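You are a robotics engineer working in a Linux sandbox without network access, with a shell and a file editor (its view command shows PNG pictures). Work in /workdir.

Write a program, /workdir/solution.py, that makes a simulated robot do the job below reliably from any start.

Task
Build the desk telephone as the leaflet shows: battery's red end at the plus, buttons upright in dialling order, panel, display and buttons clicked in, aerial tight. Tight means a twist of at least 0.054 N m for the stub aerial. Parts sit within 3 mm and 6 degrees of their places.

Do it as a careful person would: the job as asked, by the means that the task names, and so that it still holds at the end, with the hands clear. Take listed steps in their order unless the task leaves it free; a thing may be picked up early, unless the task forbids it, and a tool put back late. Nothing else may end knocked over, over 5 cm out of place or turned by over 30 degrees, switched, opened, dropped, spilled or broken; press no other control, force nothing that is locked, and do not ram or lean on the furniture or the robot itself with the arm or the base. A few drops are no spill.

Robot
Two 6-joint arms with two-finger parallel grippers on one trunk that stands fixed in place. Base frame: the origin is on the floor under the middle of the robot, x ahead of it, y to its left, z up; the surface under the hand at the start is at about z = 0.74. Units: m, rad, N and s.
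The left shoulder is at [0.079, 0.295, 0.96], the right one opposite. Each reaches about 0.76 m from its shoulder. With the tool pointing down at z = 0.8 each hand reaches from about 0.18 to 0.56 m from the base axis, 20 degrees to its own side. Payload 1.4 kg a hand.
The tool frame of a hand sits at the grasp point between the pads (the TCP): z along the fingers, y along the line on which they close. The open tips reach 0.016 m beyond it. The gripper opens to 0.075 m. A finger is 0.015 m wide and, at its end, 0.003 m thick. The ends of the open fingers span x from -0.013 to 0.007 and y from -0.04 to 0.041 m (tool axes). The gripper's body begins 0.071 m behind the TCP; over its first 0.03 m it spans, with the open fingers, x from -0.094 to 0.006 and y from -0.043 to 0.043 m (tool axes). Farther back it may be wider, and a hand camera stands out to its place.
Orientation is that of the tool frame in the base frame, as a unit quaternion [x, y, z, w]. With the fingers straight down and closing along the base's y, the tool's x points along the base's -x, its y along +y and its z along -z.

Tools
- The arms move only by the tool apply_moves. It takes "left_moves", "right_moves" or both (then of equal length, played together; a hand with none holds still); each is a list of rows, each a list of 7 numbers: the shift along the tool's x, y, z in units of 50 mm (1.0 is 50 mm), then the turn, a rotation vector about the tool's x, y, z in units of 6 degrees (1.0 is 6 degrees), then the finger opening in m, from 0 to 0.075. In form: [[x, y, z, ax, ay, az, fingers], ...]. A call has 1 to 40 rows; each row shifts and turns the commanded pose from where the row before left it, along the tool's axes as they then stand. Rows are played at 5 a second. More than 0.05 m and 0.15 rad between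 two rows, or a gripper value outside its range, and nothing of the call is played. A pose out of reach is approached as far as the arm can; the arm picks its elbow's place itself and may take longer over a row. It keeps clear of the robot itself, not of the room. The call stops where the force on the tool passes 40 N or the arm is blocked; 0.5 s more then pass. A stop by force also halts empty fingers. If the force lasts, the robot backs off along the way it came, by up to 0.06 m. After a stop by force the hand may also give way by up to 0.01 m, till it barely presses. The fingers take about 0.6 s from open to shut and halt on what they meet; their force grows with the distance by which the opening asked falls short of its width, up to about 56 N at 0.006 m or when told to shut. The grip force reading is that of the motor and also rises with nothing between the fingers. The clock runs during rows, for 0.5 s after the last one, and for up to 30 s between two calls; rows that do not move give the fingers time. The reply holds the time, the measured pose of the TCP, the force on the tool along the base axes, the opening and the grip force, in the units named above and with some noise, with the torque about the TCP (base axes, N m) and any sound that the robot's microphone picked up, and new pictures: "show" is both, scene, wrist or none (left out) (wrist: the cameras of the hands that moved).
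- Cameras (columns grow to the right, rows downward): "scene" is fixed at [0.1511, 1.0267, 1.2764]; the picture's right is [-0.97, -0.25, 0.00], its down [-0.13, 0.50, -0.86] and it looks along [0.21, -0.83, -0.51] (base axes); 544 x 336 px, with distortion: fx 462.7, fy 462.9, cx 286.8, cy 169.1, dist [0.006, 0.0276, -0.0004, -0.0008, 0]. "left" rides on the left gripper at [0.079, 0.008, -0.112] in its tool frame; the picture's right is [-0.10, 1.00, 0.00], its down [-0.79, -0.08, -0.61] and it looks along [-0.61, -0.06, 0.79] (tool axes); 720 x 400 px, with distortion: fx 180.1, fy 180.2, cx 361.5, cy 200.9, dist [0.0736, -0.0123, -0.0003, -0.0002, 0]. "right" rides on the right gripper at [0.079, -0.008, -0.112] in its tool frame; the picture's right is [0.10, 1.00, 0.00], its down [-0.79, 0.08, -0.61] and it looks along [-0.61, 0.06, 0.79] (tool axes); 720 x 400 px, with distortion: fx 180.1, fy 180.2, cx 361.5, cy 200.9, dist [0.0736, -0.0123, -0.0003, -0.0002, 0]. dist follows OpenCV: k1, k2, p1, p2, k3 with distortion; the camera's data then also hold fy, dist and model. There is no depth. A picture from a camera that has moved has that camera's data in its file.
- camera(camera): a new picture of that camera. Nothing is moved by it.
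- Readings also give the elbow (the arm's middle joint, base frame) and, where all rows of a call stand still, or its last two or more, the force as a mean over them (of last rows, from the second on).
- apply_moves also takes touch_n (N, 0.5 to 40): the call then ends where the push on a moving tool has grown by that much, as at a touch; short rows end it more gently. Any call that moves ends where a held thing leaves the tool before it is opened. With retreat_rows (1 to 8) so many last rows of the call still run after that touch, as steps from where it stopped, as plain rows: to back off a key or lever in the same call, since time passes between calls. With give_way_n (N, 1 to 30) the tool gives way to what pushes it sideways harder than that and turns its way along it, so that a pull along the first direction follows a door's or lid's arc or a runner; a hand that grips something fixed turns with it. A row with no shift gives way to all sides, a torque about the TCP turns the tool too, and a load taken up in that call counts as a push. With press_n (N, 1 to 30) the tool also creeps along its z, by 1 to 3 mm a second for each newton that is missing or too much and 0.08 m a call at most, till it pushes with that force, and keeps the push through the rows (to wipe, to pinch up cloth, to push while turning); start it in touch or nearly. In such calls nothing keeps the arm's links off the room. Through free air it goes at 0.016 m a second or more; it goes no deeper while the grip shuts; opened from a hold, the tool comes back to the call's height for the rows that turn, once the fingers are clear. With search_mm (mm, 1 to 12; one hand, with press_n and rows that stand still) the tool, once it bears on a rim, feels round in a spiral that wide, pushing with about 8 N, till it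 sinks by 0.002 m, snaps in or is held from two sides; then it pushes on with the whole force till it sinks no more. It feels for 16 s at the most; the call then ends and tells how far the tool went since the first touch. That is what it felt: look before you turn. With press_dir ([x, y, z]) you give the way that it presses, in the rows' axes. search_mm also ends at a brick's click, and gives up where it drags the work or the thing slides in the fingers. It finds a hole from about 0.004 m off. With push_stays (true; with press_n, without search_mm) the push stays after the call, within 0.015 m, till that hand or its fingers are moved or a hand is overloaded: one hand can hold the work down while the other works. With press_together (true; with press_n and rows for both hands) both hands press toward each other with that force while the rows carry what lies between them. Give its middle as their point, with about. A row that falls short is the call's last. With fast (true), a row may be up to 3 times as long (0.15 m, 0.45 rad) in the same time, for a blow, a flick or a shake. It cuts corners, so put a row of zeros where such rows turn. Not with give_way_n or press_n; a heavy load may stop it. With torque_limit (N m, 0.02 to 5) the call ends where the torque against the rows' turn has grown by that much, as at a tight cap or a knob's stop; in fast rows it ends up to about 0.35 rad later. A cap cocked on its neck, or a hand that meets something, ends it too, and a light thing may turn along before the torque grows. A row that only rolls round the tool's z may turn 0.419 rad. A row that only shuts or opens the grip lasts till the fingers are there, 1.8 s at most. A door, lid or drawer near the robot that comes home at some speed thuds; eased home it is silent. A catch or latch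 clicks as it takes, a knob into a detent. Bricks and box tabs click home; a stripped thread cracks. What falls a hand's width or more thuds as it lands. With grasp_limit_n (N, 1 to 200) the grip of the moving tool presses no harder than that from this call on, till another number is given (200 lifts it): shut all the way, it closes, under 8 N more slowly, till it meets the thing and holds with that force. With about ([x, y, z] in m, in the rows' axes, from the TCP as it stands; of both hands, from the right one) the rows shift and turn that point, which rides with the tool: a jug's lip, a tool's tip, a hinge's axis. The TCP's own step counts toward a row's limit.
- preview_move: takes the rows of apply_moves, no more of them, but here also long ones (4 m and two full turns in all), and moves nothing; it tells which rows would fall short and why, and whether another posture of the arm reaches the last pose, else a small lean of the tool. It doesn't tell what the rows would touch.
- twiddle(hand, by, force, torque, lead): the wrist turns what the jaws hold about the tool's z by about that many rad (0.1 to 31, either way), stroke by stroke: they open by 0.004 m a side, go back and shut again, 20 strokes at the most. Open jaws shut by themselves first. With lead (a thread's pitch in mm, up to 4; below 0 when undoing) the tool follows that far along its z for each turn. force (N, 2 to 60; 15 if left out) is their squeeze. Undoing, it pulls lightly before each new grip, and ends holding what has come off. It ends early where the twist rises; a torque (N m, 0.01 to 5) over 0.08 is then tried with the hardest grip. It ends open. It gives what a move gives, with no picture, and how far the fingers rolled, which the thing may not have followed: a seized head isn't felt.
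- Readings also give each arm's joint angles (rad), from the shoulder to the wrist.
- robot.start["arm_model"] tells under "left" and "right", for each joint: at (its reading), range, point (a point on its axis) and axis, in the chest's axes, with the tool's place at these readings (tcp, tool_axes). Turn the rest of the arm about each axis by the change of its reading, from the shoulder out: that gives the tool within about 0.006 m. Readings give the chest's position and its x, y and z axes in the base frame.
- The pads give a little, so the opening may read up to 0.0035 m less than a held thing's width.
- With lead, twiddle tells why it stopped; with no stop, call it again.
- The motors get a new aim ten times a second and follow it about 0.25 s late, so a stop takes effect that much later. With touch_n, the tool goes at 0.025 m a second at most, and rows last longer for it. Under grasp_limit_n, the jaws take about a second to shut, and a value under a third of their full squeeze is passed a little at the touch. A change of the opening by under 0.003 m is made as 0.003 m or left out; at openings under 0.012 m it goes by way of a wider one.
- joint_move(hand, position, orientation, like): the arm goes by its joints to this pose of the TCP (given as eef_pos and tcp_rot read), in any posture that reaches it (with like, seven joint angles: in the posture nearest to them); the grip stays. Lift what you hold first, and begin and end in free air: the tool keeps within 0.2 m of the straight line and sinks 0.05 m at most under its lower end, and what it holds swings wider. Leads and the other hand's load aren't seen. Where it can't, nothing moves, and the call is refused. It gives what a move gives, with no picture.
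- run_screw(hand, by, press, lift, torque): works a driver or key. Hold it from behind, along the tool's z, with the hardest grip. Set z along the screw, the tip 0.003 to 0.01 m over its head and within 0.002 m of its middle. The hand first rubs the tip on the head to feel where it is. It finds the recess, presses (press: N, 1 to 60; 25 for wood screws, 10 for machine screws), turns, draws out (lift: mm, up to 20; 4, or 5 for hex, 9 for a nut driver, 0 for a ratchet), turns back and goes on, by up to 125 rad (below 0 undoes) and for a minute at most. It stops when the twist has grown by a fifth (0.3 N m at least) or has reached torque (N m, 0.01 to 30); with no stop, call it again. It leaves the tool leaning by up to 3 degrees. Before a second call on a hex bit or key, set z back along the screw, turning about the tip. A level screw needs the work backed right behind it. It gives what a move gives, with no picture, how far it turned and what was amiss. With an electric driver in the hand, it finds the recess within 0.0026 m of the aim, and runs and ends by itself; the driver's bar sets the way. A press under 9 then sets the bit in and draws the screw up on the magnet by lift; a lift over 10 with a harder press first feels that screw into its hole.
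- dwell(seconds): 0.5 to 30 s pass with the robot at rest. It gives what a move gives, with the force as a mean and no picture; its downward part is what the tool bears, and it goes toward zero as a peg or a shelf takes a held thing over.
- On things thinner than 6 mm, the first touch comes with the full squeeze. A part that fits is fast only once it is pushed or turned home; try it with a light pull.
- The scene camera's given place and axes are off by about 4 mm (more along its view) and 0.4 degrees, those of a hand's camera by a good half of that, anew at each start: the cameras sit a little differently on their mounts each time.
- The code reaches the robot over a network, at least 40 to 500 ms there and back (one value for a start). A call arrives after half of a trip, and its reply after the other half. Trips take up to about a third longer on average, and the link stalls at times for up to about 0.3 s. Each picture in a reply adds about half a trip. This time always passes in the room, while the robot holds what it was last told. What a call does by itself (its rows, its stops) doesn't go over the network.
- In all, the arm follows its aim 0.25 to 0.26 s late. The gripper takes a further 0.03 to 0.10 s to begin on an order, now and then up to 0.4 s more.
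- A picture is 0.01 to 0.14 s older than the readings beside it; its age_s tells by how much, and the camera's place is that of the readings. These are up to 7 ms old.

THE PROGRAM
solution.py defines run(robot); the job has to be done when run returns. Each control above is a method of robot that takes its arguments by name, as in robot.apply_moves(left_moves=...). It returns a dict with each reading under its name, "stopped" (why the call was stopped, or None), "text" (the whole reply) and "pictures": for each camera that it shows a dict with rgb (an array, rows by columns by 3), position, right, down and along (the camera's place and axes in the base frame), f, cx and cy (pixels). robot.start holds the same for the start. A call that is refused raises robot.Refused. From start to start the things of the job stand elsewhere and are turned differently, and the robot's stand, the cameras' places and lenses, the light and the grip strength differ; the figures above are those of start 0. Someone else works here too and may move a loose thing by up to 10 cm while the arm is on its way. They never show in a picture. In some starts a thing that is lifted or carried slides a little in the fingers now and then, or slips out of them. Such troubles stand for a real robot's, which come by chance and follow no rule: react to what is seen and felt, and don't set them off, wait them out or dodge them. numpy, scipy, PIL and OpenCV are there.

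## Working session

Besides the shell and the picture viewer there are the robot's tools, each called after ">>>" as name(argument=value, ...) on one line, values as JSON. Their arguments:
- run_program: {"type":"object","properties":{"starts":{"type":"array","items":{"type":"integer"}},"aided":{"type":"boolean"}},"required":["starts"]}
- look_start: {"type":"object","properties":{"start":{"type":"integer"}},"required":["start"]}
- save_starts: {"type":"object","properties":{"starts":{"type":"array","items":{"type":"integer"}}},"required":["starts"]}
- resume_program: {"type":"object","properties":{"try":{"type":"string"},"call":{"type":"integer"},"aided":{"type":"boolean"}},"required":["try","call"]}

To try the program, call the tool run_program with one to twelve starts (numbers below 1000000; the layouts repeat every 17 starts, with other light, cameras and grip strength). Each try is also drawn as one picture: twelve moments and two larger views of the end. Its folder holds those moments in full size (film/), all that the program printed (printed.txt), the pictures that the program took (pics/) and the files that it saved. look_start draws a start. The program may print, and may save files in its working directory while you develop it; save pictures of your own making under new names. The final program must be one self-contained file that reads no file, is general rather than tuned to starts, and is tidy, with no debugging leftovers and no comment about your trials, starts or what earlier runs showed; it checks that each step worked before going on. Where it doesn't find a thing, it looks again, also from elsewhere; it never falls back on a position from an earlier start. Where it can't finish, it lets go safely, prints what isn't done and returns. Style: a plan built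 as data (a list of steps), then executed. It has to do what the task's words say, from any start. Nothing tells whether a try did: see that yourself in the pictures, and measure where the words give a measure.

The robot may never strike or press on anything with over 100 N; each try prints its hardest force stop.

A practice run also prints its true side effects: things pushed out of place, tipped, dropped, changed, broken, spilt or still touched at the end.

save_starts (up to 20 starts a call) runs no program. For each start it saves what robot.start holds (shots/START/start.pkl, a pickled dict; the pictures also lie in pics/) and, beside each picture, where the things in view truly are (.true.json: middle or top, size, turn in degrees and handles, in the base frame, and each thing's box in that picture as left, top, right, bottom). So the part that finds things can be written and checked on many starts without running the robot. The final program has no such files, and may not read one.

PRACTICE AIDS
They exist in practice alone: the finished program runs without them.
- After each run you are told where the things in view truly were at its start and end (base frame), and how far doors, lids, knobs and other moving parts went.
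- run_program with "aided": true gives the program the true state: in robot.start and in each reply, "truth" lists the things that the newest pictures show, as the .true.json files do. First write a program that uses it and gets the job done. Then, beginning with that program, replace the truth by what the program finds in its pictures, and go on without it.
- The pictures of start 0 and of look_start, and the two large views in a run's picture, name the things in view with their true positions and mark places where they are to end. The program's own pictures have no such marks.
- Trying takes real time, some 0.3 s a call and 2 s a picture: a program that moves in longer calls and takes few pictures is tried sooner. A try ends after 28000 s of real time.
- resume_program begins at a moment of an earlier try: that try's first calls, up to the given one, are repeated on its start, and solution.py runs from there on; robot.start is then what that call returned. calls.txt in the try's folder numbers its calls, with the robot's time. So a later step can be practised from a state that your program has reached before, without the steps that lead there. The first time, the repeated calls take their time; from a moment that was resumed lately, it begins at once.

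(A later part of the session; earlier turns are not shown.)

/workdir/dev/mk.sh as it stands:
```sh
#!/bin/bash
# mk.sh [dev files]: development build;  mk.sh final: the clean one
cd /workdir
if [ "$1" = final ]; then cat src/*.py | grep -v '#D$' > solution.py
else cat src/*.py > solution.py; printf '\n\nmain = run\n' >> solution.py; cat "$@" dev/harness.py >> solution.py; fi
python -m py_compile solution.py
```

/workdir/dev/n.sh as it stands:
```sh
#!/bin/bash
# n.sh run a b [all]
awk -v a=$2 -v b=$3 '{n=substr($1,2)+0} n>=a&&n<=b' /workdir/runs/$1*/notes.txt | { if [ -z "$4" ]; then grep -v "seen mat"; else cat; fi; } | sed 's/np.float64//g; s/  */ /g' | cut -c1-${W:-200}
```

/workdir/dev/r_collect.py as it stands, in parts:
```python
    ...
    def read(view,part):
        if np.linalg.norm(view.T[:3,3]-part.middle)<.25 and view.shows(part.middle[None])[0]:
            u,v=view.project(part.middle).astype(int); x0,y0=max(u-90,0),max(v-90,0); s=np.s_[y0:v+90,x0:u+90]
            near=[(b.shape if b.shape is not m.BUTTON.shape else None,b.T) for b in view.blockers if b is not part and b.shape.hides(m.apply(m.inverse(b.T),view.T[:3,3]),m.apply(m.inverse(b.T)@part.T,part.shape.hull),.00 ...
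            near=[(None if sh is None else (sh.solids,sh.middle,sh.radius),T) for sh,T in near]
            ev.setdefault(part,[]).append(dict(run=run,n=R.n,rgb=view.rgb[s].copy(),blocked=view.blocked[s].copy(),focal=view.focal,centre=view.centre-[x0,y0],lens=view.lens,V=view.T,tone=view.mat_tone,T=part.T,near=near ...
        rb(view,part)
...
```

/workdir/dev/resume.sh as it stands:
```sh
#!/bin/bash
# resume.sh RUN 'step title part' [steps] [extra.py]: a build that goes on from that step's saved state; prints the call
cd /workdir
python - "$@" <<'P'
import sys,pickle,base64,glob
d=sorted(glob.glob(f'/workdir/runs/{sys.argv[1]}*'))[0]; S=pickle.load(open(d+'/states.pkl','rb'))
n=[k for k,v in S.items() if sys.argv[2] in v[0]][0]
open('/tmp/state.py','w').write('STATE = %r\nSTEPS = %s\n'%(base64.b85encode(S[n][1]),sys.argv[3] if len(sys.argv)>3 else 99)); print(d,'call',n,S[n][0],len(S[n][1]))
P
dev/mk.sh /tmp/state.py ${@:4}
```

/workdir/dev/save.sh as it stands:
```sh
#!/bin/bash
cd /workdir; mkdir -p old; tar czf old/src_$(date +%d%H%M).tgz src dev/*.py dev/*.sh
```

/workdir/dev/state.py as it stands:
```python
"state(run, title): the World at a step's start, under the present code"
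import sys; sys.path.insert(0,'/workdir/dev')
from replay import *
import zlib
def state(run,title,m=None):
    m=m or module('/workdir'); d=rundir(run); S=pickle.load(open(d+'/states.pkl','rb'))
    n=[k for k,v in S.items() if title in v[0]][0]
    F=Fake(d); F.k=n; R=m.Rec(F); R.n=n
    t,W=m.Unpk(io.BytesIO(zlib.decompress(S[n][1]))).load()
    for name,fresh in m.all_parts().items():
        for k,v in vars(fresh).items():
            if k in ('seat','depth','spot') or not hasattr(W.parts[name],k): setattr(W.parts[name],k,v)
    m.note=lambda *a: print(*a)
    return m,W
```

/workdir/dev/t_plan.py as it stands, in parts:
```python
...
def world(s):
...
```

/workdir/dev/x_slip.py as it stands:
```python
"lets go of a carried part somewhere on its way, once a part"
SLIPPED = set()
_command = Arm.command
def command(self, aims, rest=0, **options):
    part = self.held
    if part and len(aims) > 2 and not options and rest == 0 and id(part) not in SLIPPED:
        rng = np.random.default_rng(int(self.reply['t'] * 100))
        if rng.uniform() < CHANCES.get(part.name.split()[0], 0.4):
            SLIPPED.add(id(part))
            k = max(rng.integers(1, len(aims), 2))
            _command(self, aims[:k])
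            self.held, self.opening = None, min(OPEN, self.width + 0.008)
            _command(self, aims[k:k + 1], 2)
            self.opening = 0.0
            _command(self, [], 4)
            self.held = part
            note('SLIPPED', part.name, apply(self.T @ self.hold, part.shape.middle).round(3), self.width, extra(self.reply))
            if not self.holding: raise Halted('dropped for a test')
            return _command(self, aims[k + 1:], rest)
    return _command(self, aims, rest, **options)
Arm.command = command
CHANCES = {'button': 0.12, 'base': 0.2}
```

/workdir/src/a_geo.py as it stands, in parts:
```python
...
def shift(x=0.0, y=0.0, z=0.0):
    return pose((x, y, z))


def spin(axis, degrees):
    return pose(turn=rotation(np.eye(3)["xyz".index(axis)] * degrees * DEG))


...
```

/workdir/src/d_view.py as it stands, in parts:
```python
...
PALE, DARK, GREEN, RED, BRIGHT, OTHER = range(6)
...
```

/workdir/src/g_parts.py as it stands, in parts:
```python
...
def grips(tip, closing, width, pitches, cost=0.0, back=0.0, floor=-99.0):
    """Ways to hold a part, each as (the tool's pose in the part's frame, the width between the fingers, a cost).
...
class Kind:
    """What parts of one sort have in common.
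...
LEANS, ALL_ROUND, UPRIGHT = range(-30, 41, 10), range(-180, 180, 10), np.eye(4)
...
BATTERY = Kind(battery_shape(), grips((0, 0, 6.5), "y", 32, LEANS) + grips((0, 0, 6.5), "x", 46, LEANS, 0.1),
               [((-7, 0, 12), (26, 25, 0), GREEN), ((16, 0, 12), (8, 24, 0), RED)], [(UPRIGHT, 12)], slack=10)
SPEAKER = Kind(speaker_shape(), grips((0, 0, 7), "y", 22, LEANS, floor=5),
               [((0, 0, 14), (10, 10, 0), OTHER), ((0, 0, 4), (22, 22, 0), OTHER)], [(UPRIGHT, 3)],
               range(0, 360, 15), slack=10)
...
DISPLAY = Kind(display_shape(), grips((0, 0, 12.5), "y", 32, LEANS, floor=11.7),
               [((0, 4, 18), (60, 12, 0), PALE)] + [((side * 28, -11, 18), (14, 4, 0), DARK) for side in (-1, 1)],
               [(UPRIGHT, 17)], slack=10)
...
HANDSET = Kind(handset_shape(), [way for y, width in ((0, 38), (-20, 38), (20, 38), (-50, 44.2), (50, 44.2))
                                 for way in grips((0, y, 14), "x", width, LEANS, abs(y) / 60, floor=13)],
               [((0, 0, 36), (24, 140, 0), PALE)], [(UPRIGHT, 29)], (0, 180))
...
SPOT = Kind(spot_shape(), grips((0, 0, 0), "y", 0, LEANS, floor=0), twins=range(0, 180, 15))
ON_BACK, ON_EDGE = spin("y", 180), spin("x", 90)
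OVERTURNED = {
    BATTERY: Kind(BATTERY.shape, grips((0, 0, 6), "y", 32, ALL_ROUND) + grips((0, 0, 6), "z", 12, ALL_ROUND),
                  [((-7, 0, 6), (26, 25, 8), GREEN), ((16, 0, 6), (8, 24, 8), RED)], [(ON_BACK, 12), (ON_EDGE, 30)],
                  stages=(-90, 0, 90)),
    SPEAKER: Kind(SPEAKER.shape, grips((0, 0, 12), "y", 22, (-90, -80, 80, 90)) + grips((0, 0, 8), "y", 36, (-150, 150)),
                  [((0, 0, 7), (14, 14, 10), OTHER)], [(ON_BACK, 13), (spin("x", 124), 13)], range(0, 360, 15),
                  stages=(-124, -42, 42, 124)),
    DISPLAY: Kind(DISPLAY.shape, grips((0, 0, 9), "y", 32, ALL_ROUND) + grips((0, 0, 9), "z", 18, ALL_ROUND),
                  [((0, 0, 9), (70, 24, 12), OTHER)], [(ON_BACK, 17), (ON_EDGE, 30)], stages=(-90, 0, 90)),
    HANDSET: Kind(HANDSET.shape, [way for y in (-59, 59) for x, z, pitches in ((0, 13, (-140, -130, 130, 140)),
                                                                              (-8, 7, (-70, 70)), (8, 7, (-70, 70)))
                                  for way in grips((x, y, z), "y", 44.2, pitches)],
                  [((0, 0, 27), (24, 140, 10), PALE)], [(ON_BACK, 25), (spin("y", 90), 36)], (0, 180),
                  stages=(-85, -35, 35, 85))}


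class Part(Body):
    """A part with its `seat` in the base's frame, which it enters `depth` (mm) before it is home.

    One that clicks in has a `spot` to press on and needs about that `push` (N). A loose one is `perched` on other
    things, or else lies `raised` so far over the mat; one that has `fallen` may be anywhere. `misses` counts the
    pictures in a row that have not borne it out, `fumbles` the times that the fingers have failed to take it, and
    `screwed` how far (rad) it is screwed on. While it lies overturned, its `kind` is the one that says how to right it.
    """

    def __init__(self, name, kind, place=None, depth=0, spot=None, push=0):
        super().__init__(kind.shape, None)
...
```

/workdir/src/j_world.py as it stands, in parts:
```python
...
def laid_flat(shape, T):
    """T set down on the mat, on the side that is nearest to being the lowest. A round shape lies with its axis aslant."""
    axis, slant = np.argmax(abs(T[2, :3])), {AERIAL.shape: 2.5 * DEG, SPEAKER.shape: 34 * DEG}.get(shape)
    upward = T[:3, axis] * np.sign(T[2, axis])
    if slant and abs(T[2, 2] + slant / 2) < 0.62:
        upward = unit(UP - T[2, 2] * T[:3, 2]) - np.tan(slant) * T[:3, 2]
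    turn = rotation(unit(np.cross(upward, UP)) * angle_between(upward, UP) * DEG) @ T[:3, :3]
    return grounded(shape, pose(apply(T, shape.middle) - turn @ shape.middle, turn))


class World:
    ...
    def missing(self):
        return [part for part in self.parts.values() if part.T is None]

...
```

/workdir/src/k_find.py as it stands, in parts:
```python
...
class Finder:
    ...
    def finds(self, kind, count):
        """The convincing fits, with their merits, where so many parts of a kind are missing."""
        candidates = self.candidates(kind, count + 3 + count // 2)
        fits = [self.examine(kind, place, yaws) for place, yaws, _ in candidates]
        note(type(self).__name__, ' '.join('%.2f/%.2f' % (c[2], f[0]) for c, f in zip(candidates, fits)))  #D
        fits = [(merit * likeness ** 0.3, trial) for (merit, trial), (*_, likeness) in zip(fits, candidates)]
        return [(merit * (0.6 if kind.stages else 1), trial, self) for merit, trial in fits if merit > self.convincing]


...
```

```bash
cd /workdir; python - <<'E'
def sub(p,*pairs):
    s=open(p).read()
    for a,b in pairs:
        assert s.count(a)==1,(p,a,s.count(a))
        s=s.replace(a,b)
    open(p,'w').write(s)
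sub('src/k_find.py',
('''        fits = [(merit * likeness ** 0.3, trial) for (merit, trial), (*_, likeness) in zip(fits, candidates)]
        return [(merit * (0.6 if kind.stages else 1), trial, self) for merit, trial in fits if merit > self.convincing]''',
'''        power, share = (1.0, 0.85) if kind.stages else (0.3, 1.0)
        fits = [(merit * likeness ** power, trial) for (merit, trial), (*_, likeness) in zip(fits, candidates)]
        return [(share * merit, trial, self) for merit, trial in fits if merit > self.convincing]'''),
('''        """The convincing fits, with their merits, where so many parts of a kind are missing."""''',
'''        """The convincing fits, with their merits, where so many parts of a kind are missing.

        An overturned part shows little but its outline, so more is asked of it.
        """'''))
E
cat > dev/x_flip.py <<'E'
"pretends that the step's part lies on its back, so that it is truly turned over"
def prepare(world):
    p = world.parts[FLIP]
    p.T = p.T @ shift(*p.shape.middle) @ spin('x', 180) @ shift(*-p.shape.middle)
    p.kind = OVERTURNED[p.kind]
E
echo "FLIP='battery'" > /tmp/f.py; dev/resume.sh 041_start146 'fit the battery' 1 /tmp/f.py dev/x_flip.py
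```

```text
/workdir/runs/041_start146 call 70 fit the battery 95730
```

>>> resume_program(try="041_start146", call=70, aided=true)

```text
start 146: the program ran to its end; ended at 2483 s after 670 calls; force stops 0; side effects: none; picture: runs/051_start146/film.png
truly, at the start (base frame, m): telephone base middle [0.537, 0.127, 0.758], turned -156.0 degrees; phone cell pack middle [0.344, 0.19, 0.752], turned -85.0 degrees; round loudspeaker middle [0.36, 0.52, 0.753], turned 74.0 degrees; main circuit board middle [0.598, -0.075, 0.759], turned -90.0 degrees; cordless handset middle [0.539, 0.538, 0.762], turned 12.0 degrees; keypad panel middle [0.465, 0.33, 0.758], turned -90.0 degrees; display unit middle [0.569, -0.279, 0.755], turned -39.0 degrees; number one button middle [0.348, -0.175, 0.753], turned -110.0 degrees; number two button middle [0.462, -0.082, 0.754], turned -86.0 degrees; number three button middle [0.358, -0.082, 0.754], turned -91.0 degrees; number four button middle [0.474, -0.212, 0.753], turned 77.0 degrees; number five button middle [0.41, -0.082, 0.754], turned -97.0 degrees; number six button middle [0.514, -0.03, 0.754], turned -82.0 degrees; call button middle [0.396, -0.027, 0.753], turned 70.0 degrees; number seven button middle [0.462, -0.134, 0.754], turned -96.0 degrees; number eight button middle [0.313, -0.062, 0.753], turned 121.0 degrees
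truly, at the end (base frame, m): telephone base middle [0.483, 0.162, 0.758], turned -180.0 degrees; phone cell pack middle [0.354, 0.05, 0.752], turned 20.0 degrees; round loudspeaker middle [0.425, 0.205, 0.758], turned -45.0 degrees; main circuit board middle [0.598, -0.075, 0.759], turned -90.0 degrees; cordless handset middle [0.539, 0.538, 0.762], turned 12.0 degrees; keypad panel middle [0.465, 0.33, 0.758], turned -90.0 degrees; display unit middle [0.569, -0.279, 0.755], turned -39.0 degrees; number one button middle [0.348, -0.175, 0.753], turned -110.0 degrees; number two button middle [0.462, -0.082, 0.754], turned -86.0 degrees; number three button middle [0.358, -0.082, 0.754], turned -91.0 degrees; number four button middle [0.474, -0.212, 0.753], turned 77.0 degrees; number five button middle [0.41, -0.082, 0.754], turned -97.0 degrees; number six button middle [0.514, -0.03, 0.754], turned -82.0 degrees; call button middle [0.396, -0.027, 0.753], turned 70.0 degrees; number seven button middle [0.462, -0.134, 0.754], turned -96.0 degrees; number eight button middle [0.313, -0.062, 0.753], turned 121.0 degrees
Looking for the battery.
Trouble on the way to fit the battery: can't find the battery.
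Looking for the battery.
Trouble on the way to fit the battery: can't find the battery.
Looking for the battery.
Trouble on the way to fit the battery: can't find the battery.
Looking for the battery.
Trouble on the way to fit the battery: can't find the battery.
Looking for the battery.
Trouble on the way to fit the battery: can't find the battery.
Looking for the battery.
Trouble on the way to fit the battery: can't find the battery.
Looking for the battery.
Trouble on the way to fit the battery: can't find the battery.
Looking for the battery.
Trouble on the way to fit the battery: can't find the battery.
Looking for the battery.
Trouble on the way to fit the battery: can't find the battery.
Looking for the battery.
Trouble on the way to fit the battery: can't find the battery.
Looking for the battery.
Trouble on the way to fit the battery: can't find the battery.
Looking for the battery.
Trouble on the way to fit the battery: can't find the battery.
Not done: fit the battery
calls 670 cpu 592 MB 797
```

```bash
cd /workdir; W=170 dev/n.sh 051_start146 0 168 | grep -v "held\|press" | head -70; cd dev; python pv.py 051_start146 4 1 200,130,360,240 $(awk '{n=substr($1,2)+0} /seen mat/{print n}' ../runs/051_start146/notes.txt | sed -n 1,20p)
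```

```text
#0 STEP fit the battery
#0 hop battery 6.64 36 0.0 [0 0]
#2 take battery left lean 0 sup 0.64 [ 0.1 -0.7 -0.1 -0. -0.1 1.4]
#6 grip [ 0.8 -0.3 1.1 0.2 0.1 0.3] w 30.9 sup 0.71 [-0. 0.1 0.2 -0.1 0.1 0.2] sz 0.50
#11 put z -0.4 2.16 tilt 180
#15 lies 0.67 [-0.8 -0.1 -0. -0.2 -0.2 -0.4]
#15 hop battery 5.10 32 0.0 [0 0]
#18 take battery right lean 40 sup 0.66 [-0.2 0.4 -0.1 0. 0.1 0. ]
#22 grip [ 0.8 0.3 -0.3 -0.1 -0. -0.1] w 30.9 sup 0.45 [-0.2 -0. 0.1 -0. -0. 0. ] sz 0.60
#27 put z 0.4 1.72 tilt 90
#31 lies 0.86 [-1.5 2.3 -0.3 0. 0.1 0.7]
#31 hop battery 2.62 50 0.0 [0 0]
#34 take battery left lean 49 sup 0.72 [ 1.4 -2.3 -0.3 -0. -0.3 -0.3]
#38 grip [-0.1 -0.1 -0.6 0.1 -0.1 -0.2] w 31.3 sup 0.68 [ 0.1 0. -0.9 0. 0. -0. ] sz 0.67
#43 put z -0.3 1.67 tilt 0
#51 Finder 0.19/0.29
#51 Finder 0.19/0.35
#51 HeapFinder 
#51 HeapFinder 
#53 Finder 0.19/0.26
#53 Finder 0.19/0.33
#53 HeapFinder 
#53 HeapFinder 
#55 Finder 0.19/0.24
#55 Finder 0.19/0.30
#55 HeapFinder 
#55 HeapFinder 
#57 Finder 0.19/0.24
#57 Finder 0.19/0.26
#57 HeapFinder 
#57 HeapFinder 
#86 Finder 0.17/0.30
#86 Finder 0.17/0.33
#86 HeapFinder 0.08/0.15 0.07/0.13
#86 HeapFinder 0.08/0.20 0.07/0.21 0.06/0.11
#90 Finder 0.18/0.27
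#90 Finder 0.18/0.30
#90 HeapFinder 
#90 HeapFinder 
#92 Finder 0.18/0.27
#92 Finder 0.18/0.27
#92 HeapFinder 
#92 HeapFinder 
#94 Finder 0.18/0.27
#94 Finder 0.18/0.28
#94 HeapFinder 
#94 HeapFinder 
#94 TROUBLE fit the battery can't find the battery
#102 Finder 0.18/0.32
#102 Finder 0.18/0.34
#102 HeapFinder 
#102 HeapFinder 
#104 Finder 0.17/0.32
#104 Finder 0.17/0.33
#104 HeapFinder 
#104 HeapFinder 
#106 Finder 0.17/0.30
#106 Finder 0.17/0.29
#106 HeapFinder 
#106 HeapFinder 0.08/0.00
#108 Finder 0.17/0.30
#108 Finder 0.17/0.29
#108 HeapFinder 
#108 HeapFinder 0.08/0.00
#138 Finder 0.17/0.30
#138 Finder 0.17/0.32
#138 HeapFinder 0.07/0.14 0.07/0.13
#138 HeapFinder 0.07/0.19 0.07/0.17
#142 Finder 0.18/0.26
#142 Finder 0.18/0.28
```

View /tmp/a.png

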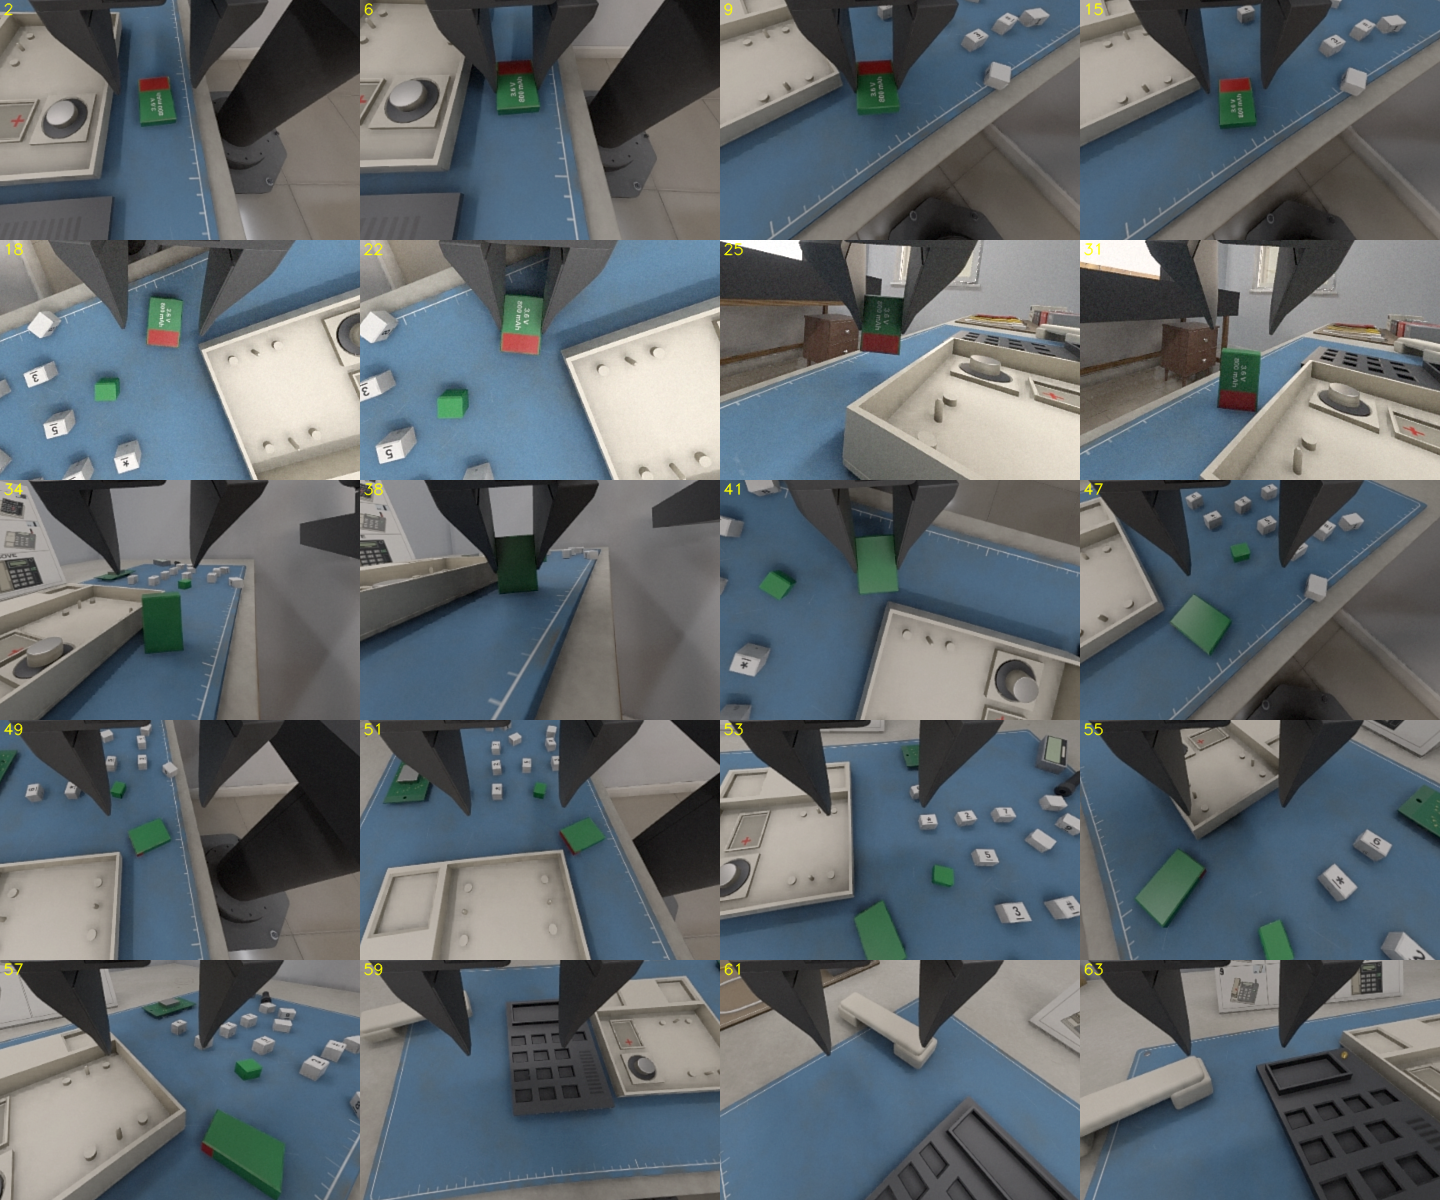

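```bash
cd /workdir; python - <<'E'
p='src/g_parts.py'; s=open(p).read()
a=s.index('ON_BACK, ON_EDGE'); b=s.index('\n\nclass Part(')
s=s[:a]+'''ON_BACK, ON_EDGE = spin("y", 180), spin("x", 90)
CUP_GRIPS = (0, 13, (-140, -130, 130, 140)), (-8, 7, (-70, 70)), (8, 7, (-70, 70))
OVERTURNED = {
    BATTERY: Kind(BATTERY.shape, grips((0, 0, 6), "y", 32, ALL_ROUND) + grips((0, 0, 6), "z", 12, ALL_ROUND),
                  [((0, 0, 3), (38, 25, 4), GREEN)], [(ON_BACK, 12), (ON_EDGE, 30)], stages=(-90, 0, 90)),
    SPEAKER: Kind(SPEAKER.shape,
                  grips((0, 0, 12), "y", 22, (-90, -80, 80, 90)) + grips((0, 0, 8), "y", 36, (-150, 150)),
                  [((0, 0, 7), (14, 14, 10), OTHER)], [(ON_BACK, 13), (spin("x", 124), 13)], range(0, 360, 15),
                  stages=(-124, -42, 42, 124)),
    DISPLAY: Kind(DISPLAY.shape, grips((0, 0, 9), "y", 32, ALL_ROUND) + grips((0, 0, 9), "z", 18, ALL_ROUND),
                  [((0, 0, 9), (70, 24, 12), OTHER)], [(ON_BACK, 17), (ON_EDGE, 30)], stages=(-90, 0, 90)),
    HANDSET: Kind(HANDSET.shape, [way for y in (-59, 59) for x, z, pitches in CUP_GRIPS
                                  for way in grips((x, y, z), "y", 44.2, pitches)],
                  [((0, 0, 27), (24, 140, 10), PALE)], [(ON_BACK, 25), (spin("y", 90), 36)], (0, 180),
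                  stages=(-85, -35, 35, 85))}
'''+s[b:]
open(p,'w').write(s)
E
dev/resume.sh 041_start146 'fit the battery' 1 /tmp/f.py dev/x_flip.py
```

```text
/workdir/runs/041_start146 call 70 fit the battery 95730
```

>>> resume_program(try="041_start146", call=70, aided=true)

```text
start 146: the program ran to its end; ended at 477 s after 114 calls; force stops 0; side effects: none; picture: runs/052_start146/film.png
truly, at the start (base frame, m): telephone base middle [0.537, 0.127, 0.758], turned -156.0 degrees; phone cell pack middle [0.344, 0.19, 0.752], turned -85.0 degrees; round loudspeaker middle [0.36, 0.52, 0.753], turned 74.0 degrees; main circuit board middle [0.598, -0.075, 0.759], turned -90.0 degrees; cordless handset middle [0.539, 0.538, 0.762], turned 12.0 degrees; keypad panel middle [0.465, 0.33, 0.758], turned -90.0 degrees; display unit middle [0.569, -0.279, 0.755], turned -39.0 degrees; number one button middle [0.348, -0.175, 0.753], turned -110.0 degrees; number two button middle [0.462, -0.082, 0.754], turned -86.0 degrees; number three button middle [0.358, -0.082, 0.754], turned -91.0 degrees; number four button middle [0.474, -0.212, 0.753], turned 77.0 degrees; number five button middle [0.41, -0.082, 0.754], turned -97.0 degrees; number six button middle [0.514, -0.03, 0.754], turned -82.0 degrees; call button middle [0.396, -0.027, 0.753], turned 70.0 degrees; number seven button middle [0.462, -0.134, 0.754], turned -96.0 degrees; number eight button middle [0.313, -0.062, 0.753], turned 121.0 degrees
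truly, at the end (base frame, m): telephone base middle [0.483, 0.162, 0.758], turned -180.0 degrees; phone cell pack middle [0.481, 0.204, 0.757], turned -180.0 degrees; round loudspeaker middle [0.425, 0.205, 0.758], turned -45.0 degrees; main circuit board middle [0.598, -0.075, 0.759], turned -90.0 degrees; cordless handset middle [0.539, 0.538, 0.762], turned 12.0 degrees; keypad panel middle [0.465, 0.33, 0.758], turned -90.0 degrees; display unit middle [0.569, -0.279, 0.755], turned -39.0 degrees; number one button middle [0.348, -0.175, 0.753], turned -110.0 degrees; number two button middle [0.462, -0.082, 0.754], turned -86.0 degrees; number three button middle [0.358, -0.082, 0.754], turned -91.0 degrees; number four button middle [0.474, -0.212, 0.753], turned 77.0 degrees; number five button middle [0.41, -0.082, 0.754], turned -97.0 degrees; number six button middle [0.514, -0.03, 0.754], turned -82.0 degrees; call button middle [0.396, -0.027, 0.753], turned 70.0 degrees; number seven button middle [0.462, -0.134, 0.754], turned -96.0 degrees; number eight button middle [0.313, -0.062, 0.753], turned 121.0 degrees
Looking for the battery.
Looking for the battery.
resumed to the end
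calls 114 cpu 46 MB 795
```

```bash
cd /workdir; W=170 dev/n.sh 052_start146 43 168 | grep -v "held\|press" | head -50
```

```text
#45 check panel 0.75 [-0.39 -0.11 0.42]
#51 Finder 0.19/0.27
#51 Finder 0.71/0.62
#51 HeapFinder 
#51 HeapFinder 
#51 found battery [0.36 0.04 0.75] False [-0. 0. -1.]
#51 hop battery 5.08 32 0.0 [0 0]
#53 take battery left lean 39 sup 0.52 [ 0.1 0.4 -0. -0. 0. 0.4]
#58 grip [ 0.1 0.5 -0.1 0.2 -0.3 -0.3] w 30.9 sup 0.47 [ 0.1 0.1 0.2 -0. -0. 0. ] sz 0.50
#63 put z 0.5 1.54 tilt 88
#67 lies 0.77 [-0.3 -1. -0.3 -0. 0. -1.4]
#67 hop battery 2.63 50 0.0 [0 0]
#70 take battery right lean 49 sup 0.93 [-0.7 1.1 -0.2 -0.1 -0. 1.3]
#75 grip [ 0.6 1. 1. 0.5 -0.2 0.3] w 30.9 sup 0.86 [ 0.3 0.2 -0.4 -0. 0.1 0. ] sz 0.55
#80 put z 0.3 1.9 tilt 1
#88 Finder 0.71/0.70 0.07/0.20
#88 Finder 0.33/0.45
#88 HeapFinder 
#88 HeapFinder 
#88 found battery [0.36 0.04 0.75] False [0.01 0. 1. ]
#88 hop battery 0.20 None 0.0 [0 0]
#91 take battery left lean 1 sup 0.72 [-0. 0.3 -0.1 0.3 0.1 -0.2]
#96 grip [ 0.5 0.1 -0.6 -0. 0.3 -0. ] w 44.9 sup 0.73 [ 0.1 -0.2 0.2 -0. -0. 0.1] sz 0.36
#99 sight off [-0.5 -2. 23.4 0.3 -0.2 -0.9] push 1.31
#101 sight off [ 0.1 1.1 8.8 0.1 0.1 -0. ] push 1.37
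#103 settled in 2 [-0.2 -0.4 0.7 0.2 0.1 0.1]
#104 kin [-0.1 -1.2 -1.4 -0.2 0.1 0.1] 
#107 sight off [ 0.4 -0.5 -0.9 -0.4 0.1 0.3] push 8.1
#112 done battery 0.81 [ 1.7 -2.2 1.3 -2.7 -2.9 -0.4] 2.9 []
#114 done battery 0.69 [ 1.3 -1.7 0. -1.9 -1.7 0.2] 2.0 []
```

```bash
cd /workdir; cat src/*.py | grep -v '#D$' | awk 'length>120'; python - <<'E'
def sub(p,*pairs):
    s=open(p).read()
    for a,b in pairs:
        assert s.count(a)==1,(p,a,s.count(a))
        s=s.replace(a,b)
    open(p,'w').write(s)
sub('src/j_world.py',('on the side that is nearest to being the lowest. A round shape lies with its axis aslant.','on the side that is nearest to being the lowest. Round shapes lie aslant.'))
E
cat src/*.py | grep -v '#D$' | awk 'length>120'; sed -e "s/CHANCES.get(part.name.split()\[0\], 0.4)/CHANCES.get(part.name.split()[0], 0.8)/; s/int(self.reply\['t'\] \* 100)/int(self.reply['t'] * 100) + 7/" dev/x_slip.py > dev/x_slip2.py; echo "CHANCES = {'base': 0.0, 'panel': 0.3, 'board': 0.3}
PLAN = [s for s in PLAN if 'button' not in s.title and 'aerial' not in s.title]" >> dev/x_slip2.py; dev/save.sh; dev/mk.sh dev/x_slip2.py
```

```text
    """T set down on the mat, on the side that is nearest to being the lowest. A round shape lies with its axis aslant."""
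```

>>> run_program(starts=[19,22,24,26,27,30], aided=true)

```text
start 19: the program ran to its end; ended at 635 s after 289 calls; force stops 0; side effects: none; picture: runs/053_start19/film.png
truly, at the start (base frame, m): telephone base middle [0.465, -0.02, 0.758], turned -90.0 degrees; phone cell pack middle [0.364, 0.308, 0.752], turned -77.0 degrees; round loudspeaker middle [0.325, 0.38, 0.753], turned -3.0 degrees; main circuit board middle [0.598, -0.225, 0.759], turned -90.0 degrees; cordless handset middle [0.505, 0.387, 0.764], turned 72.0 degrees; keypad panel middle [0.465, 0.18, 0.758], turned -90.0 degrees; display unit middle [0.445, -0.392, 0.755], turned -179.0 degrees; number one button middle [0.332, -0.33, 0.753], turned 50.0 degrees; number two button middle [0.478, -0.233, 0.753], turned 171.0 degrees; number three button middle [0.373, -0.252, 0.753], turned 176.0 degrees; number four button middle [0.448, -0.318, 0.753], turned -178.0 degrees; number five button middle [0.41, -0.232, 0.754], turned -97.0 degrees; number six button middle [0.5, -0.155, 0.753], turned 7.0 degrees; call button middle [0.393, -0.161, 0.753], turned 106.0 degrees; number seven button middle [0.462, -0.284, 0.754], turned -96.0 degrees; number eight button middle [0.317, -0.157, 0.753], turned 28.0 degrees
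truly, at the end (base frame, m): telephone base middle [0.418, -0.036, 0.758], turned -165.0 degrees; cordless handset middle [0.505, 0.387, 0.764], turned 72.0 degrees; keypad panel middle [0.39, -0.043, 0.778], turned -165.0 degrees; display unit middle [0.448, -0.155, 0.762], turned -166.0 degrees; number one button middle [0.332, -0.33, 0.753], turned 50.0 degrees; number two button middle [0.478, -0.233, 0.753], turned 171.0 degrees; number three button middle [0.373, -0.252, 0.753], turned 176.0 degrees; number four button middle [0.448, -0.318, 0.753], turned -178.0 degrees; number five button middle [0.41, -0.232, 0.754], turned -97.0 degrees; number six button middle [0.503, -0.154, 0.753], turned 7.0 degrees; call button middle [0.393, -0.161, 0.753], turned 106.0 degrees; number seven button middle [0.462, -0.284, 0.754], turned -96.0 degrees; number eight button middle [0.317, -0.157, 0.753], turned 28.0 degrees; number nine button middle [0.406, -0.325, 0.753], turned -164.0 degrees; star button middle [0.462, -0.18, 0.754], turned -93.0 degrees; number zero button middle [0.41, -0.284, 0.754], turned -90.0 degrees
Trouble on the way to fit the speaker: dropped for a test.
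Looking for the speaker.
Trouble on the way to fit the battery: dropped for a test.
Looking for the battery.
Trouble on the way to fit the panel: dropped for a test.
Looking for the panel.
Trouble on the way to fit the panel: the panel has not stayed in its seat.
Trouble on the way to fit the display: dropped for a test.
Looking for the display.
Trouble on the way to fit the display: no hand can get at the display.
Trouble on the way to fit the display: no hand can get at the display.
Trouble on the way to fit the display: no hand can get at the display.
Trouble on the way to fit the display: no hand can get at the display.
Trouble on the way to fit the display: no hand can get at the display.
Trouble on the way to fit the display: no hand can get at the display.
Trouble on the way to fit the display: no hand can get at the display.
Trouble on the way to fit the display: no hand can get at the display.
Trouble on the way to fit the display: no hand can get at the display.
Trouble on the way to fit the display: no hand can get at the display.
Trouble on the way to fit the display: no hand can get at the display.
Not done: fit the display; lay the handset in its cradle; take the hands clear
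calls 289 cpu 165 MB 761

start 22: the program ran to its end; ended at 1994 s after 577 calls; force stops 0; side effects: none; picture: runs/053_start22/film.png
truly, at the start (base frame, m): telephone base middle [0.49, 0.085, 0.758], turned -2.0 degrees; phone cell pack middle [0.379, 0.391, 0.752], turned -25.0 degrees; round loudspeaker middle [0.328, 0.477, 0.753], turned -16.0 degrees; main circuit board middle [0.545, -0.139, 0.759], turned -90.0 degrees; cordless handset middle [0.265, 0.356, 0.764], turned -175.0 degrees; keypad panel middle [0.411, 0.266, 0.758], turned -90.0 degrees; display unit middle [0.351, -0.322, 0.755], turned -18.0 degrees; number one button middle [0.305, -0.25, 0.754], turned -94.0 degrees; number two button middle [0.409, -0.146, 0.754], turned -86.0 degrees; number three button middle [0.314, -0.176, 0.753], turned 26.0 degrees; number four button middle [0.452, -0.227, 0.753], turned 120.0 degrees; number five button middle [0.379, -0.148, 0.753], turned 103.0 degrees; number six button middle [0.472, -0.077, 0.753], turned 111.0 degrees; call button middle [0.385, -0.057, 0.753], turned 37.0 degrees; number seven button middle [0.409, -0.198, 0.754], turned -96.0 degrees; number eight button middle [0.253, -0.055, 0.753], turned -89.0 degrees
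truly, at the end (base frame, m): telephone base middle [0.336, 0.066, 0.758], turned -90.0 degrees; phone cell pack middle [0.361, 0.179, 0.774], turned -95.0 degrees; round loudspeaker middle [0.293, 0.009, 0.758], turned 167.0 degrees; main circuit board middle [0.545, -0.139, 0.759], turned -90.0 degrees; cordless handset middle [0.265, 0.356, 0.764], turned -175.0 degrees; keypad panel middle [0.411, 0.266, 0.758], turned -90.0 degrees; display unit middle [0.351, -0.322, 0.755], turned -18.0 degrees; number one button middle [0.305, -0.25, 0.754], turned -94.0 degrees; number two button middle [0.409, -0.146, 0.754], turned -86.0 degrees; number three button middle [0.314, -0.176, 0.753], turned 26.0 degrees; number four button middle [0.452, -0.227, 0.753], turned 120.0 degrees; number five button middle [0.379, -0.148, 0.753], turned 103.0 degrees; number six button middle [0.471, -0.077, 0.753], turned 111.0 degrees; call button middle [0.385, -0.057, 0.753], turned 37.0 degrees; number seven button middle [0.409, -0.198, 0.754], turned -96.0 degrees; number eight button middle [0.253, -0.055, 0.753], turned -89.0 degrees
Trouble on the way to fit the speaker: dropped for a test.
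Looking for the speaker.
Trouble on the way to fit the battery: dropped for a test.
Looking for the battery.
Trouble on the way to fit the battery: can't find the battery.
Looking for the battery.
Trouble on the way to fit the battery: can't find the battery.
Looking for the battery.
Trouble on the way to fit the battery: can't find the battery.
Looking for the battery.
Trouble on the way to fit the battery: can't find the battery.
Looking for the battery.
Trouble on the way to fit the battery: can't find the battery.
Looking for the battery.
Trouble on the way to fit the battery: can't find the battery.
Looking for the battery.
Trouble on the way to fit the battery: can't find the battery.
Looking for the battery.
Trouble on the way to fit the battery: can't find the battery.
Looking for the battery.
Trouble on the way to fit the battery: can't find the battery.
Looking for the battery.
Trouble on the way to fit the battery: can't find the battery.
Looking for the battery.
Trouble on the way to fit the battery: can't find the battery.
Not done: fit the battery; fit the board; fit the panel; fit the display; lay the handset in its cradle; take the hands clear
calls 577 cpu 808 MB 538

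start 24: the program ran to its end; ended at 588 s after 292 calls; force stops 0; side effects: none; picture: runs/053_start24/film.png
truly, at the start (base frame, m): telephone base middle [0.465, 0.03, 0.758], turned -90.0 degrees; phone cell pack middle [0.353, 0.434, 0.752], turned 20.0 degrees; round loudspeaker middle [0.321, 0.265, 0.753], turned 138.0 degrees; main circuit board middle [0.598, -0.175, 0.759], turned -90.0 degrees; cordless handset middle [0.585, 0.386, 0.764], turned 40.0 degrees; keypad panel middle [0.465, 0.23, 0.758], turned -90.0 degrees; display unit middle [0.384, -0.387, 0.755], turned 102.0 degrees; number one button middle [0.358, -0.286, 0.754], turned -94.0 degrees; number two button middle [0.448, -0.191, 0.753], turned -43.0 degrees; number three button middle [0.361, -0.2, 0.753], turned 95.0 degrees; number four button middle [0.496, -0.261, 0.753], turned 149.0 degrees; number five button middle [0.41, -0.182, 0.754], turned -97.0 degrees; number six button middle [0.519, -0.115, 0.753], turned 15.0 degrees; call button middle [0.384, -0.135, 0.753], turned 172.0 degrees; number seven button middle [0.488, -0.219, 0.753], turned 172.0 degrees; number eight button middle [0.306, -0.047, 0.753], turned -41.0 degrees
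truly, at the end (base frame, m): telephone base middle [0.435, -0.001, 0.758], turned -135.0 degrees; cordless handset middle [0.482, 0.046, 0.78], turned 45.0 degrees; keypad panel middle [0.415, -0.022, 0.778], turned -136.0 degrees; display unit middle [0.467, -0.055, 0.789], turned -135.0 degrees; number one button middle [0.358, -0.286, 0.754], turned -94.0 degrees; number two button middle [0.448, -0.191, 0.753], turned -43.0 degrees; number three button middle [0.361, -0.2, 0.753], turned 95.0 degrees; number four button middle [0.496, -0.261, 0.753], turned 149.0 degrees; number five button middle [0.41, -0.182, 0.754], turned -97.0 degrees; number six button middle [0.519, -0.115, 0.753], turned 14.0 degrees; call button middle [0.384, -0.135, 0.753], turned 172.0 degrees; number seven button middle [0.488, -0.219, 0.753], turned 172.0 degrees; number eight button middle [0.306, -0.047, 0.753], turned -41.0 degrees; number nine button middle [0.396, -0.273, 0.753], turned 5.0 degrees; star button middle [0.481, -0.155, 0.753], turned -34.0 degrees; number zero button middle [0.425, -0.242, 0.753], turned -160.0 degrees
Trouble on the way to fit the speaker: dropped for a test.
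Looking for the speaker.
Trouble on the way to fit the battery: dropped for a test.
Looking for the battery.
Trouble on the way to fit the panel: dropped for a test.
Looking for the panel.
Trouble on the way to fit the display: dropped for a test.
Looking for the display.
The telephone is built.
calls 292 cpu 125 MB 400

start 26: the program ran to its end; ended at 448 s after 162 calls; force stops 0; side effects: none; picture: runs/053_start26/film.png
truly, at the start (base frame, m): telephone base middle [0.402, 0.018, 0.758], turned -174.0 degrees; phone cell pack middle [0.42, 0.43, 0.752], turned 89.0 degrees; round loudspeaker middle [0.312, 0.472, 0.751], turned -34.0 degrees; main circuit board middle [0.598, -0.175, 0.759], turned -90.0 degrees; cordless handset middle [0.465, 0.348, 0.764], turned -90.0 degrees; keypad panel middle [0.465, 0.23, 0.758], turned -90.0 degrees; display unit middle [0.599, -0.399, 0.755], turned 71.0 degrees; number one button middle [0.375, -0.274, 0.753], turned -61.0 degrees; number two button middle [0.462, -0.182, 0.754], turned -86.0 degrees; number three button middle [0.358, -0.182, 0.754], turned -91.0 degrees; number four button middle [0.462, -0.286, 0.754], turned -89.0 degrees; number five button middle [0.41, -0.182, 0.754], turned -97.0 degrees; number six button middle [0.535, -0.156, 0.753], turned 40.0 degrees; call button middle [0.423, -0.106, 0.753], turned -170.0 degrees; number seven button middle [0.462, -0.234, 0.754], turned -96.0 degrees; number eight button middle [0.322, -0.153, 0.753], turned 119.0 degrees
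truly, at the end (base frame, m): telephone base middle [0.418, 0.048, 0.758], turned 165.0 degrees; phone cell pack middle [0.42, 0.43, 0.752], turned 89.0 degrees; round loudspeaker middle [0.423, 0.307, 0.755], turned -169.0 degrees; main circuit board middle [0.598, -0.175, 0.759], turned -90.0 degrees; cordless handset middle [0.465, 0.35, 0.764], turned -92.0 degrees; keypad panel middle [0.465, 0.229, 0.758], turned -90.0 degrees; display unit middle [0.599, -0.399, 0.755], turned 71.0 degrees; number one button middle [0.375, -0.274, 0.753], turned -61.0 degrees; number two button middle [0.462, -0.182, 0.754], turned -86.0 degrees; number three button middle [0.358, -0.182, 0.754], turned -91.0 degrees; number four button middle [0.462, -0.286, 0.754], turned -89.0 degrees; number five button middle [0.41, -0.182, 0.754], turned -97.0 degrees; number six button middle [0.535, -0.156, 0.753], turned 40.0 degrees; call button middle [0.423, -0.106, 0.753], turned -170.0 degrees; number seven button middle [0.462, -0.234, 0.754], turned -96.0 degrees; number eight button middle [0.322, -0.153, 0.753], turned 119.0 degrees
Trouble on the way to fit the speaker: dropped for a test.
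Looking for the speaker.
Trouble on the way to fit the speaker: no hand can get at the speaker.
Trouble on the way to fit the speaker: no hand can get at the speaker.
Trouble on the way to fit the speaker: no hand can get at the speaker.
Trouble on the way to fit the speaker: no hand can get at the speaker.
Trouble on the way to fit the speaker: no hand can get at the speaker.
Trouble on the way to fit the speaker: the speaker is not where it was.
Trouble on the way to fit the speaker: the speaker is not where it was.
Trouble on the way to fit the speaker: the speaker is not where it was.
Looking for the speaker.
Trouble on the way to fit the speaker: the speaker is not where it was.
Trouble on the way to fit the speaker: the speaker is not where it was.
Trouble on the way to fit the speaker: no hand can get at the speaker.
Not done: fit the speaker; fit the battery; fit the board; fit the panel; fit the display; lay the handset in its cradle; take the hands clear
calls 162 cpu 149 MB 451

start 27: the program ran to its end; ended at 4408 s after 1182 calls; force stops 0; side effects: none; picture: runs/053_start27/film.png
truly, at the start (base frame, m): telephone base middle [0.537, 0.127, 0.758], turned -156.0 degrees; phone cell pack middle [0.344, 0.19, 0.752], turned -86.0 degrees; round loudspeaker middle [0.36, 0.52, 0.753], turned 74.0 degrees; main circuit board middle [0.598, -0.075, 0.759], turned -90.0 degrees; cordless handset middle [0.539, 0.538, 0.762], turned 12.0 degrees; keypad panel middle [0.465, 0.33, 0.758], turned -90.0 degrees; display unit middle [0.569, -0.279, 0.755], turned -39.0 degrees; number one button middle [0.348, -0.175, 0.753], turned -110.0 degrees; number two button middle [0.462, -0.082, 0.754], turned -86.0 degrees; number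 three button middle [0.358, -0.082, 0.754], turned -91.0 degrees; number four button middle [0.474, -0.212, 0.753], turned 77.0 degrees; number five button middle [0.41, -0.082, 0.754], turned -97.0 degrees; number six button middle [0.514, -0.03, 0.754], turned -82.0 degrees; call button middle [0.396, -0.027, 0.753], turned 70.0 degrees; number seven button middle [0.462, -0.134, 0.754], turned -96.0 degrees; number eight button middle [0.313, -0.062, 0.753], turned 121.0 degrees
truly, at the end (base frame, m): telephone base middle [0.484, 0.162, 0.758], turned -180.0 degrees; cordless handset middle [0.502, 0.239, 0.785], turned 147.0 degrees; keypad panel middle [0.455, 0.162, 0.778], turned -180.0 degrees; display unit middle [0.47, 0.102, 0.789], turned -180.0 degrees; number one button middle [0.348, -0.175, 0.753], turned -110.0 degrees; number two button middle [0.462, -0.082, 0.754], turned -86.0 degrees; number three button middle [0.358, -0.082, 0.754], turned -91.0 degrees; number four button middle [0.474, -0.212, 0.753], turned 77.0 degrees; number five button middle [0.41, -0.082, 0.754], turned -97.0 degrees; call button middle [0.397, -0.027, 0.753], turned 70.0 degrees; number seven button middle [0.462, -0.134, 0.754], turned -96.0 degrees; number eight button middle [0.313, -0.062, 0.753], turned 121.0 degrees; number nine button middle [0.441, -0.211, 0.753], turned -146.0 degrees; star button middle [0.462, -0.03, 0.754], turned -93.0 degrees; number zero button middle [0.424, -0.159, 0.753], turned 31.0 degrees; hash button middle [0.358, -0.134, 0.754], turned -84.0 degrees
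Trouble on the way to fit the speaker: dropped for a test.
Looking for the speaker.
Looking for the speaker.
Trouble on the way to fit the battery: dropped for a test.
Looking for the battery.
Trouble on the way to fit the board: dropped for a test.
Looking for the board.
Trouble on the way to fit the display: dropped for a test.
Looking for the display.
Looking for the button 7.
Trouble on the way to fit the display: can't find the button 7.
Looking for the button 7.
Looking for the button 7.
Trouble on the way to lay the handset in its cradle: the handset does not go in.
Trouble on the way to lay the handset in its cradle: dropped for a test.
Looking for the handset.
Trouble on the way to lay the handset in its cradle: can't find the handset.
Looking for the handset.
Trouble on the way to lay the handset in its cradle: can't find the handset.
Looking for the handset.
Trouble on the way to lay the handset in its cradle: can't find the handset.
Looking for the handset.
Trouble on the way to lay the handset in its cradle: the handset is not where it was.
Looking for the handset.
Trouble on the way to lay the handset in its cradle: can't find the handset.
Looking for the handset.
Trouble on the way to lay the handset in its cradle: can't find the handset.
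Looking for the handset.
Trouble on the way to lay the handset in its cradle: can't find the handset.
Looking for the handset.
Trouble on the way to lay the handset in its cradle: can't find the handset.
Looking for the handset.
Trouble on the way to lay the handset in its cradle: can't find the handset.
Looking for the handset.
Trouble on the way to lay the handset in its cradle: can't find the handset.
Not done: lay the handset in its cradle; take the hands clear
calls 1182 cpu 1788 MB 898

start 30: the program ran to its end; ended at 1025 s after 400 calls; force stops 0; side effects: none; picture: runs/053_start30/film.png
truly, at the start (base frame, m): telephone base middle [0.381, 0.049, 0.758], turned 90.0 degrees; phone cell pack middle [0.349, 0.463, 0.751], turned -146.0 degrees; round loudspeaker middle [0.261, 0.201, 0.753], turned 6.0 degrees; main circuit board middle [0.548, -0.175, 0.759], turned -90.0 degrees; cordless handset middle [0.478, 0.464, 0.762], turned 134.0 degrees; keypad panel middle [0.415, 0.23, 0.758], turned -90.0 degrees; display unit middle [0.546, -0.364, 0.755], turned -174.0 degrees; number one button middle [0.308, -0.286, 0.754], turned -94.0 degrees; number two button middle [0.412, -0.182, 0.754], turned -86.0 degrees; number three button middle [0.308, -0.182, 0.754], turned -91.0 degrees; number four button middle [0.412, -0.286, 0.754], turned -89.0 degrees; number five button middle [0.377, -0.211, 0.753], turned -104.0 degrees; number six button middle [0.463, -0.099, 0.753], turned 167.0 degrees; call button middle [0.341, -0.113, 0.753], turned -74.0 degrees; number seven button middle [0.434, -0.229, 0.753], turned -69.0 degrees; number eight button middle [0.261, -0.09, 0.753], turned -58.0 degrees
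truly, at the end (base frame, m): telephone base middle [0.381, 0.049, 0.758], turned 90.0 degrees; cordless handset middle [0.381, -0.018, 0.78], turned -90.0 degrees; keypad panel middle [0.381, 0.078, 0.778], turned 90.0 degrees; display unit middle [0.321, 0.064, 0.789], turned 90.0 degrees; number one button middle [0.308, -0.286, 0.754], turned -94.0 degrees; number two button middle [0.412, -0.182, 0.754], turned -86.0 degrees; number three button middle [0.308, -0.182, 0.754], turned -91.0 degrees; number four button middle [0.412, -0.286, 0.754], turned -89.0 degrees; number five button middle [0.377, -0.211, 0.753], turned -104.0 degrees; number six button middle [0.463, -0.099, 0.753], turned 167.0 degrees; call button middle [0.341, -0.113, 0.753], turned -74.0 degrees; number seven button middle [0.434, -0.229, 0.753], turned -69.0 degrees; number eight button middle [0.261, -0.09, 0.753], turned -58.0 degrees; number nine button middle [0.376, -0.3, 0.753], turned -98.0 degrees; star button middle [0.441, -0.146, 0.753], turned 132.0 degrees; number zero button middle [0.332, -0.308, 0.753], turned 5.0 degrees
Trouble on the way to find the parts: can't find the battery.
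Trouble on the way to fit the speaker: dropped for a test.
Looking for the speaker.
Trouble on the way to fit the speaker: the speaker sits badly in the fingers.
Trouble on the way to fit the speaker: the speaker sits badly in the fingers.
Trouble on the way to fit the battery: dropped for a test.
Looking for the battery.
Trouble on the way to fit the display: dropped for a test.
Looking for the display.
Trouble on the way to lay the handset in its cradle: dropped for a test.
Looking for the handset.
Looking for the handset.
The telephone is built.
calls 400 cpu 188 MB 744
```

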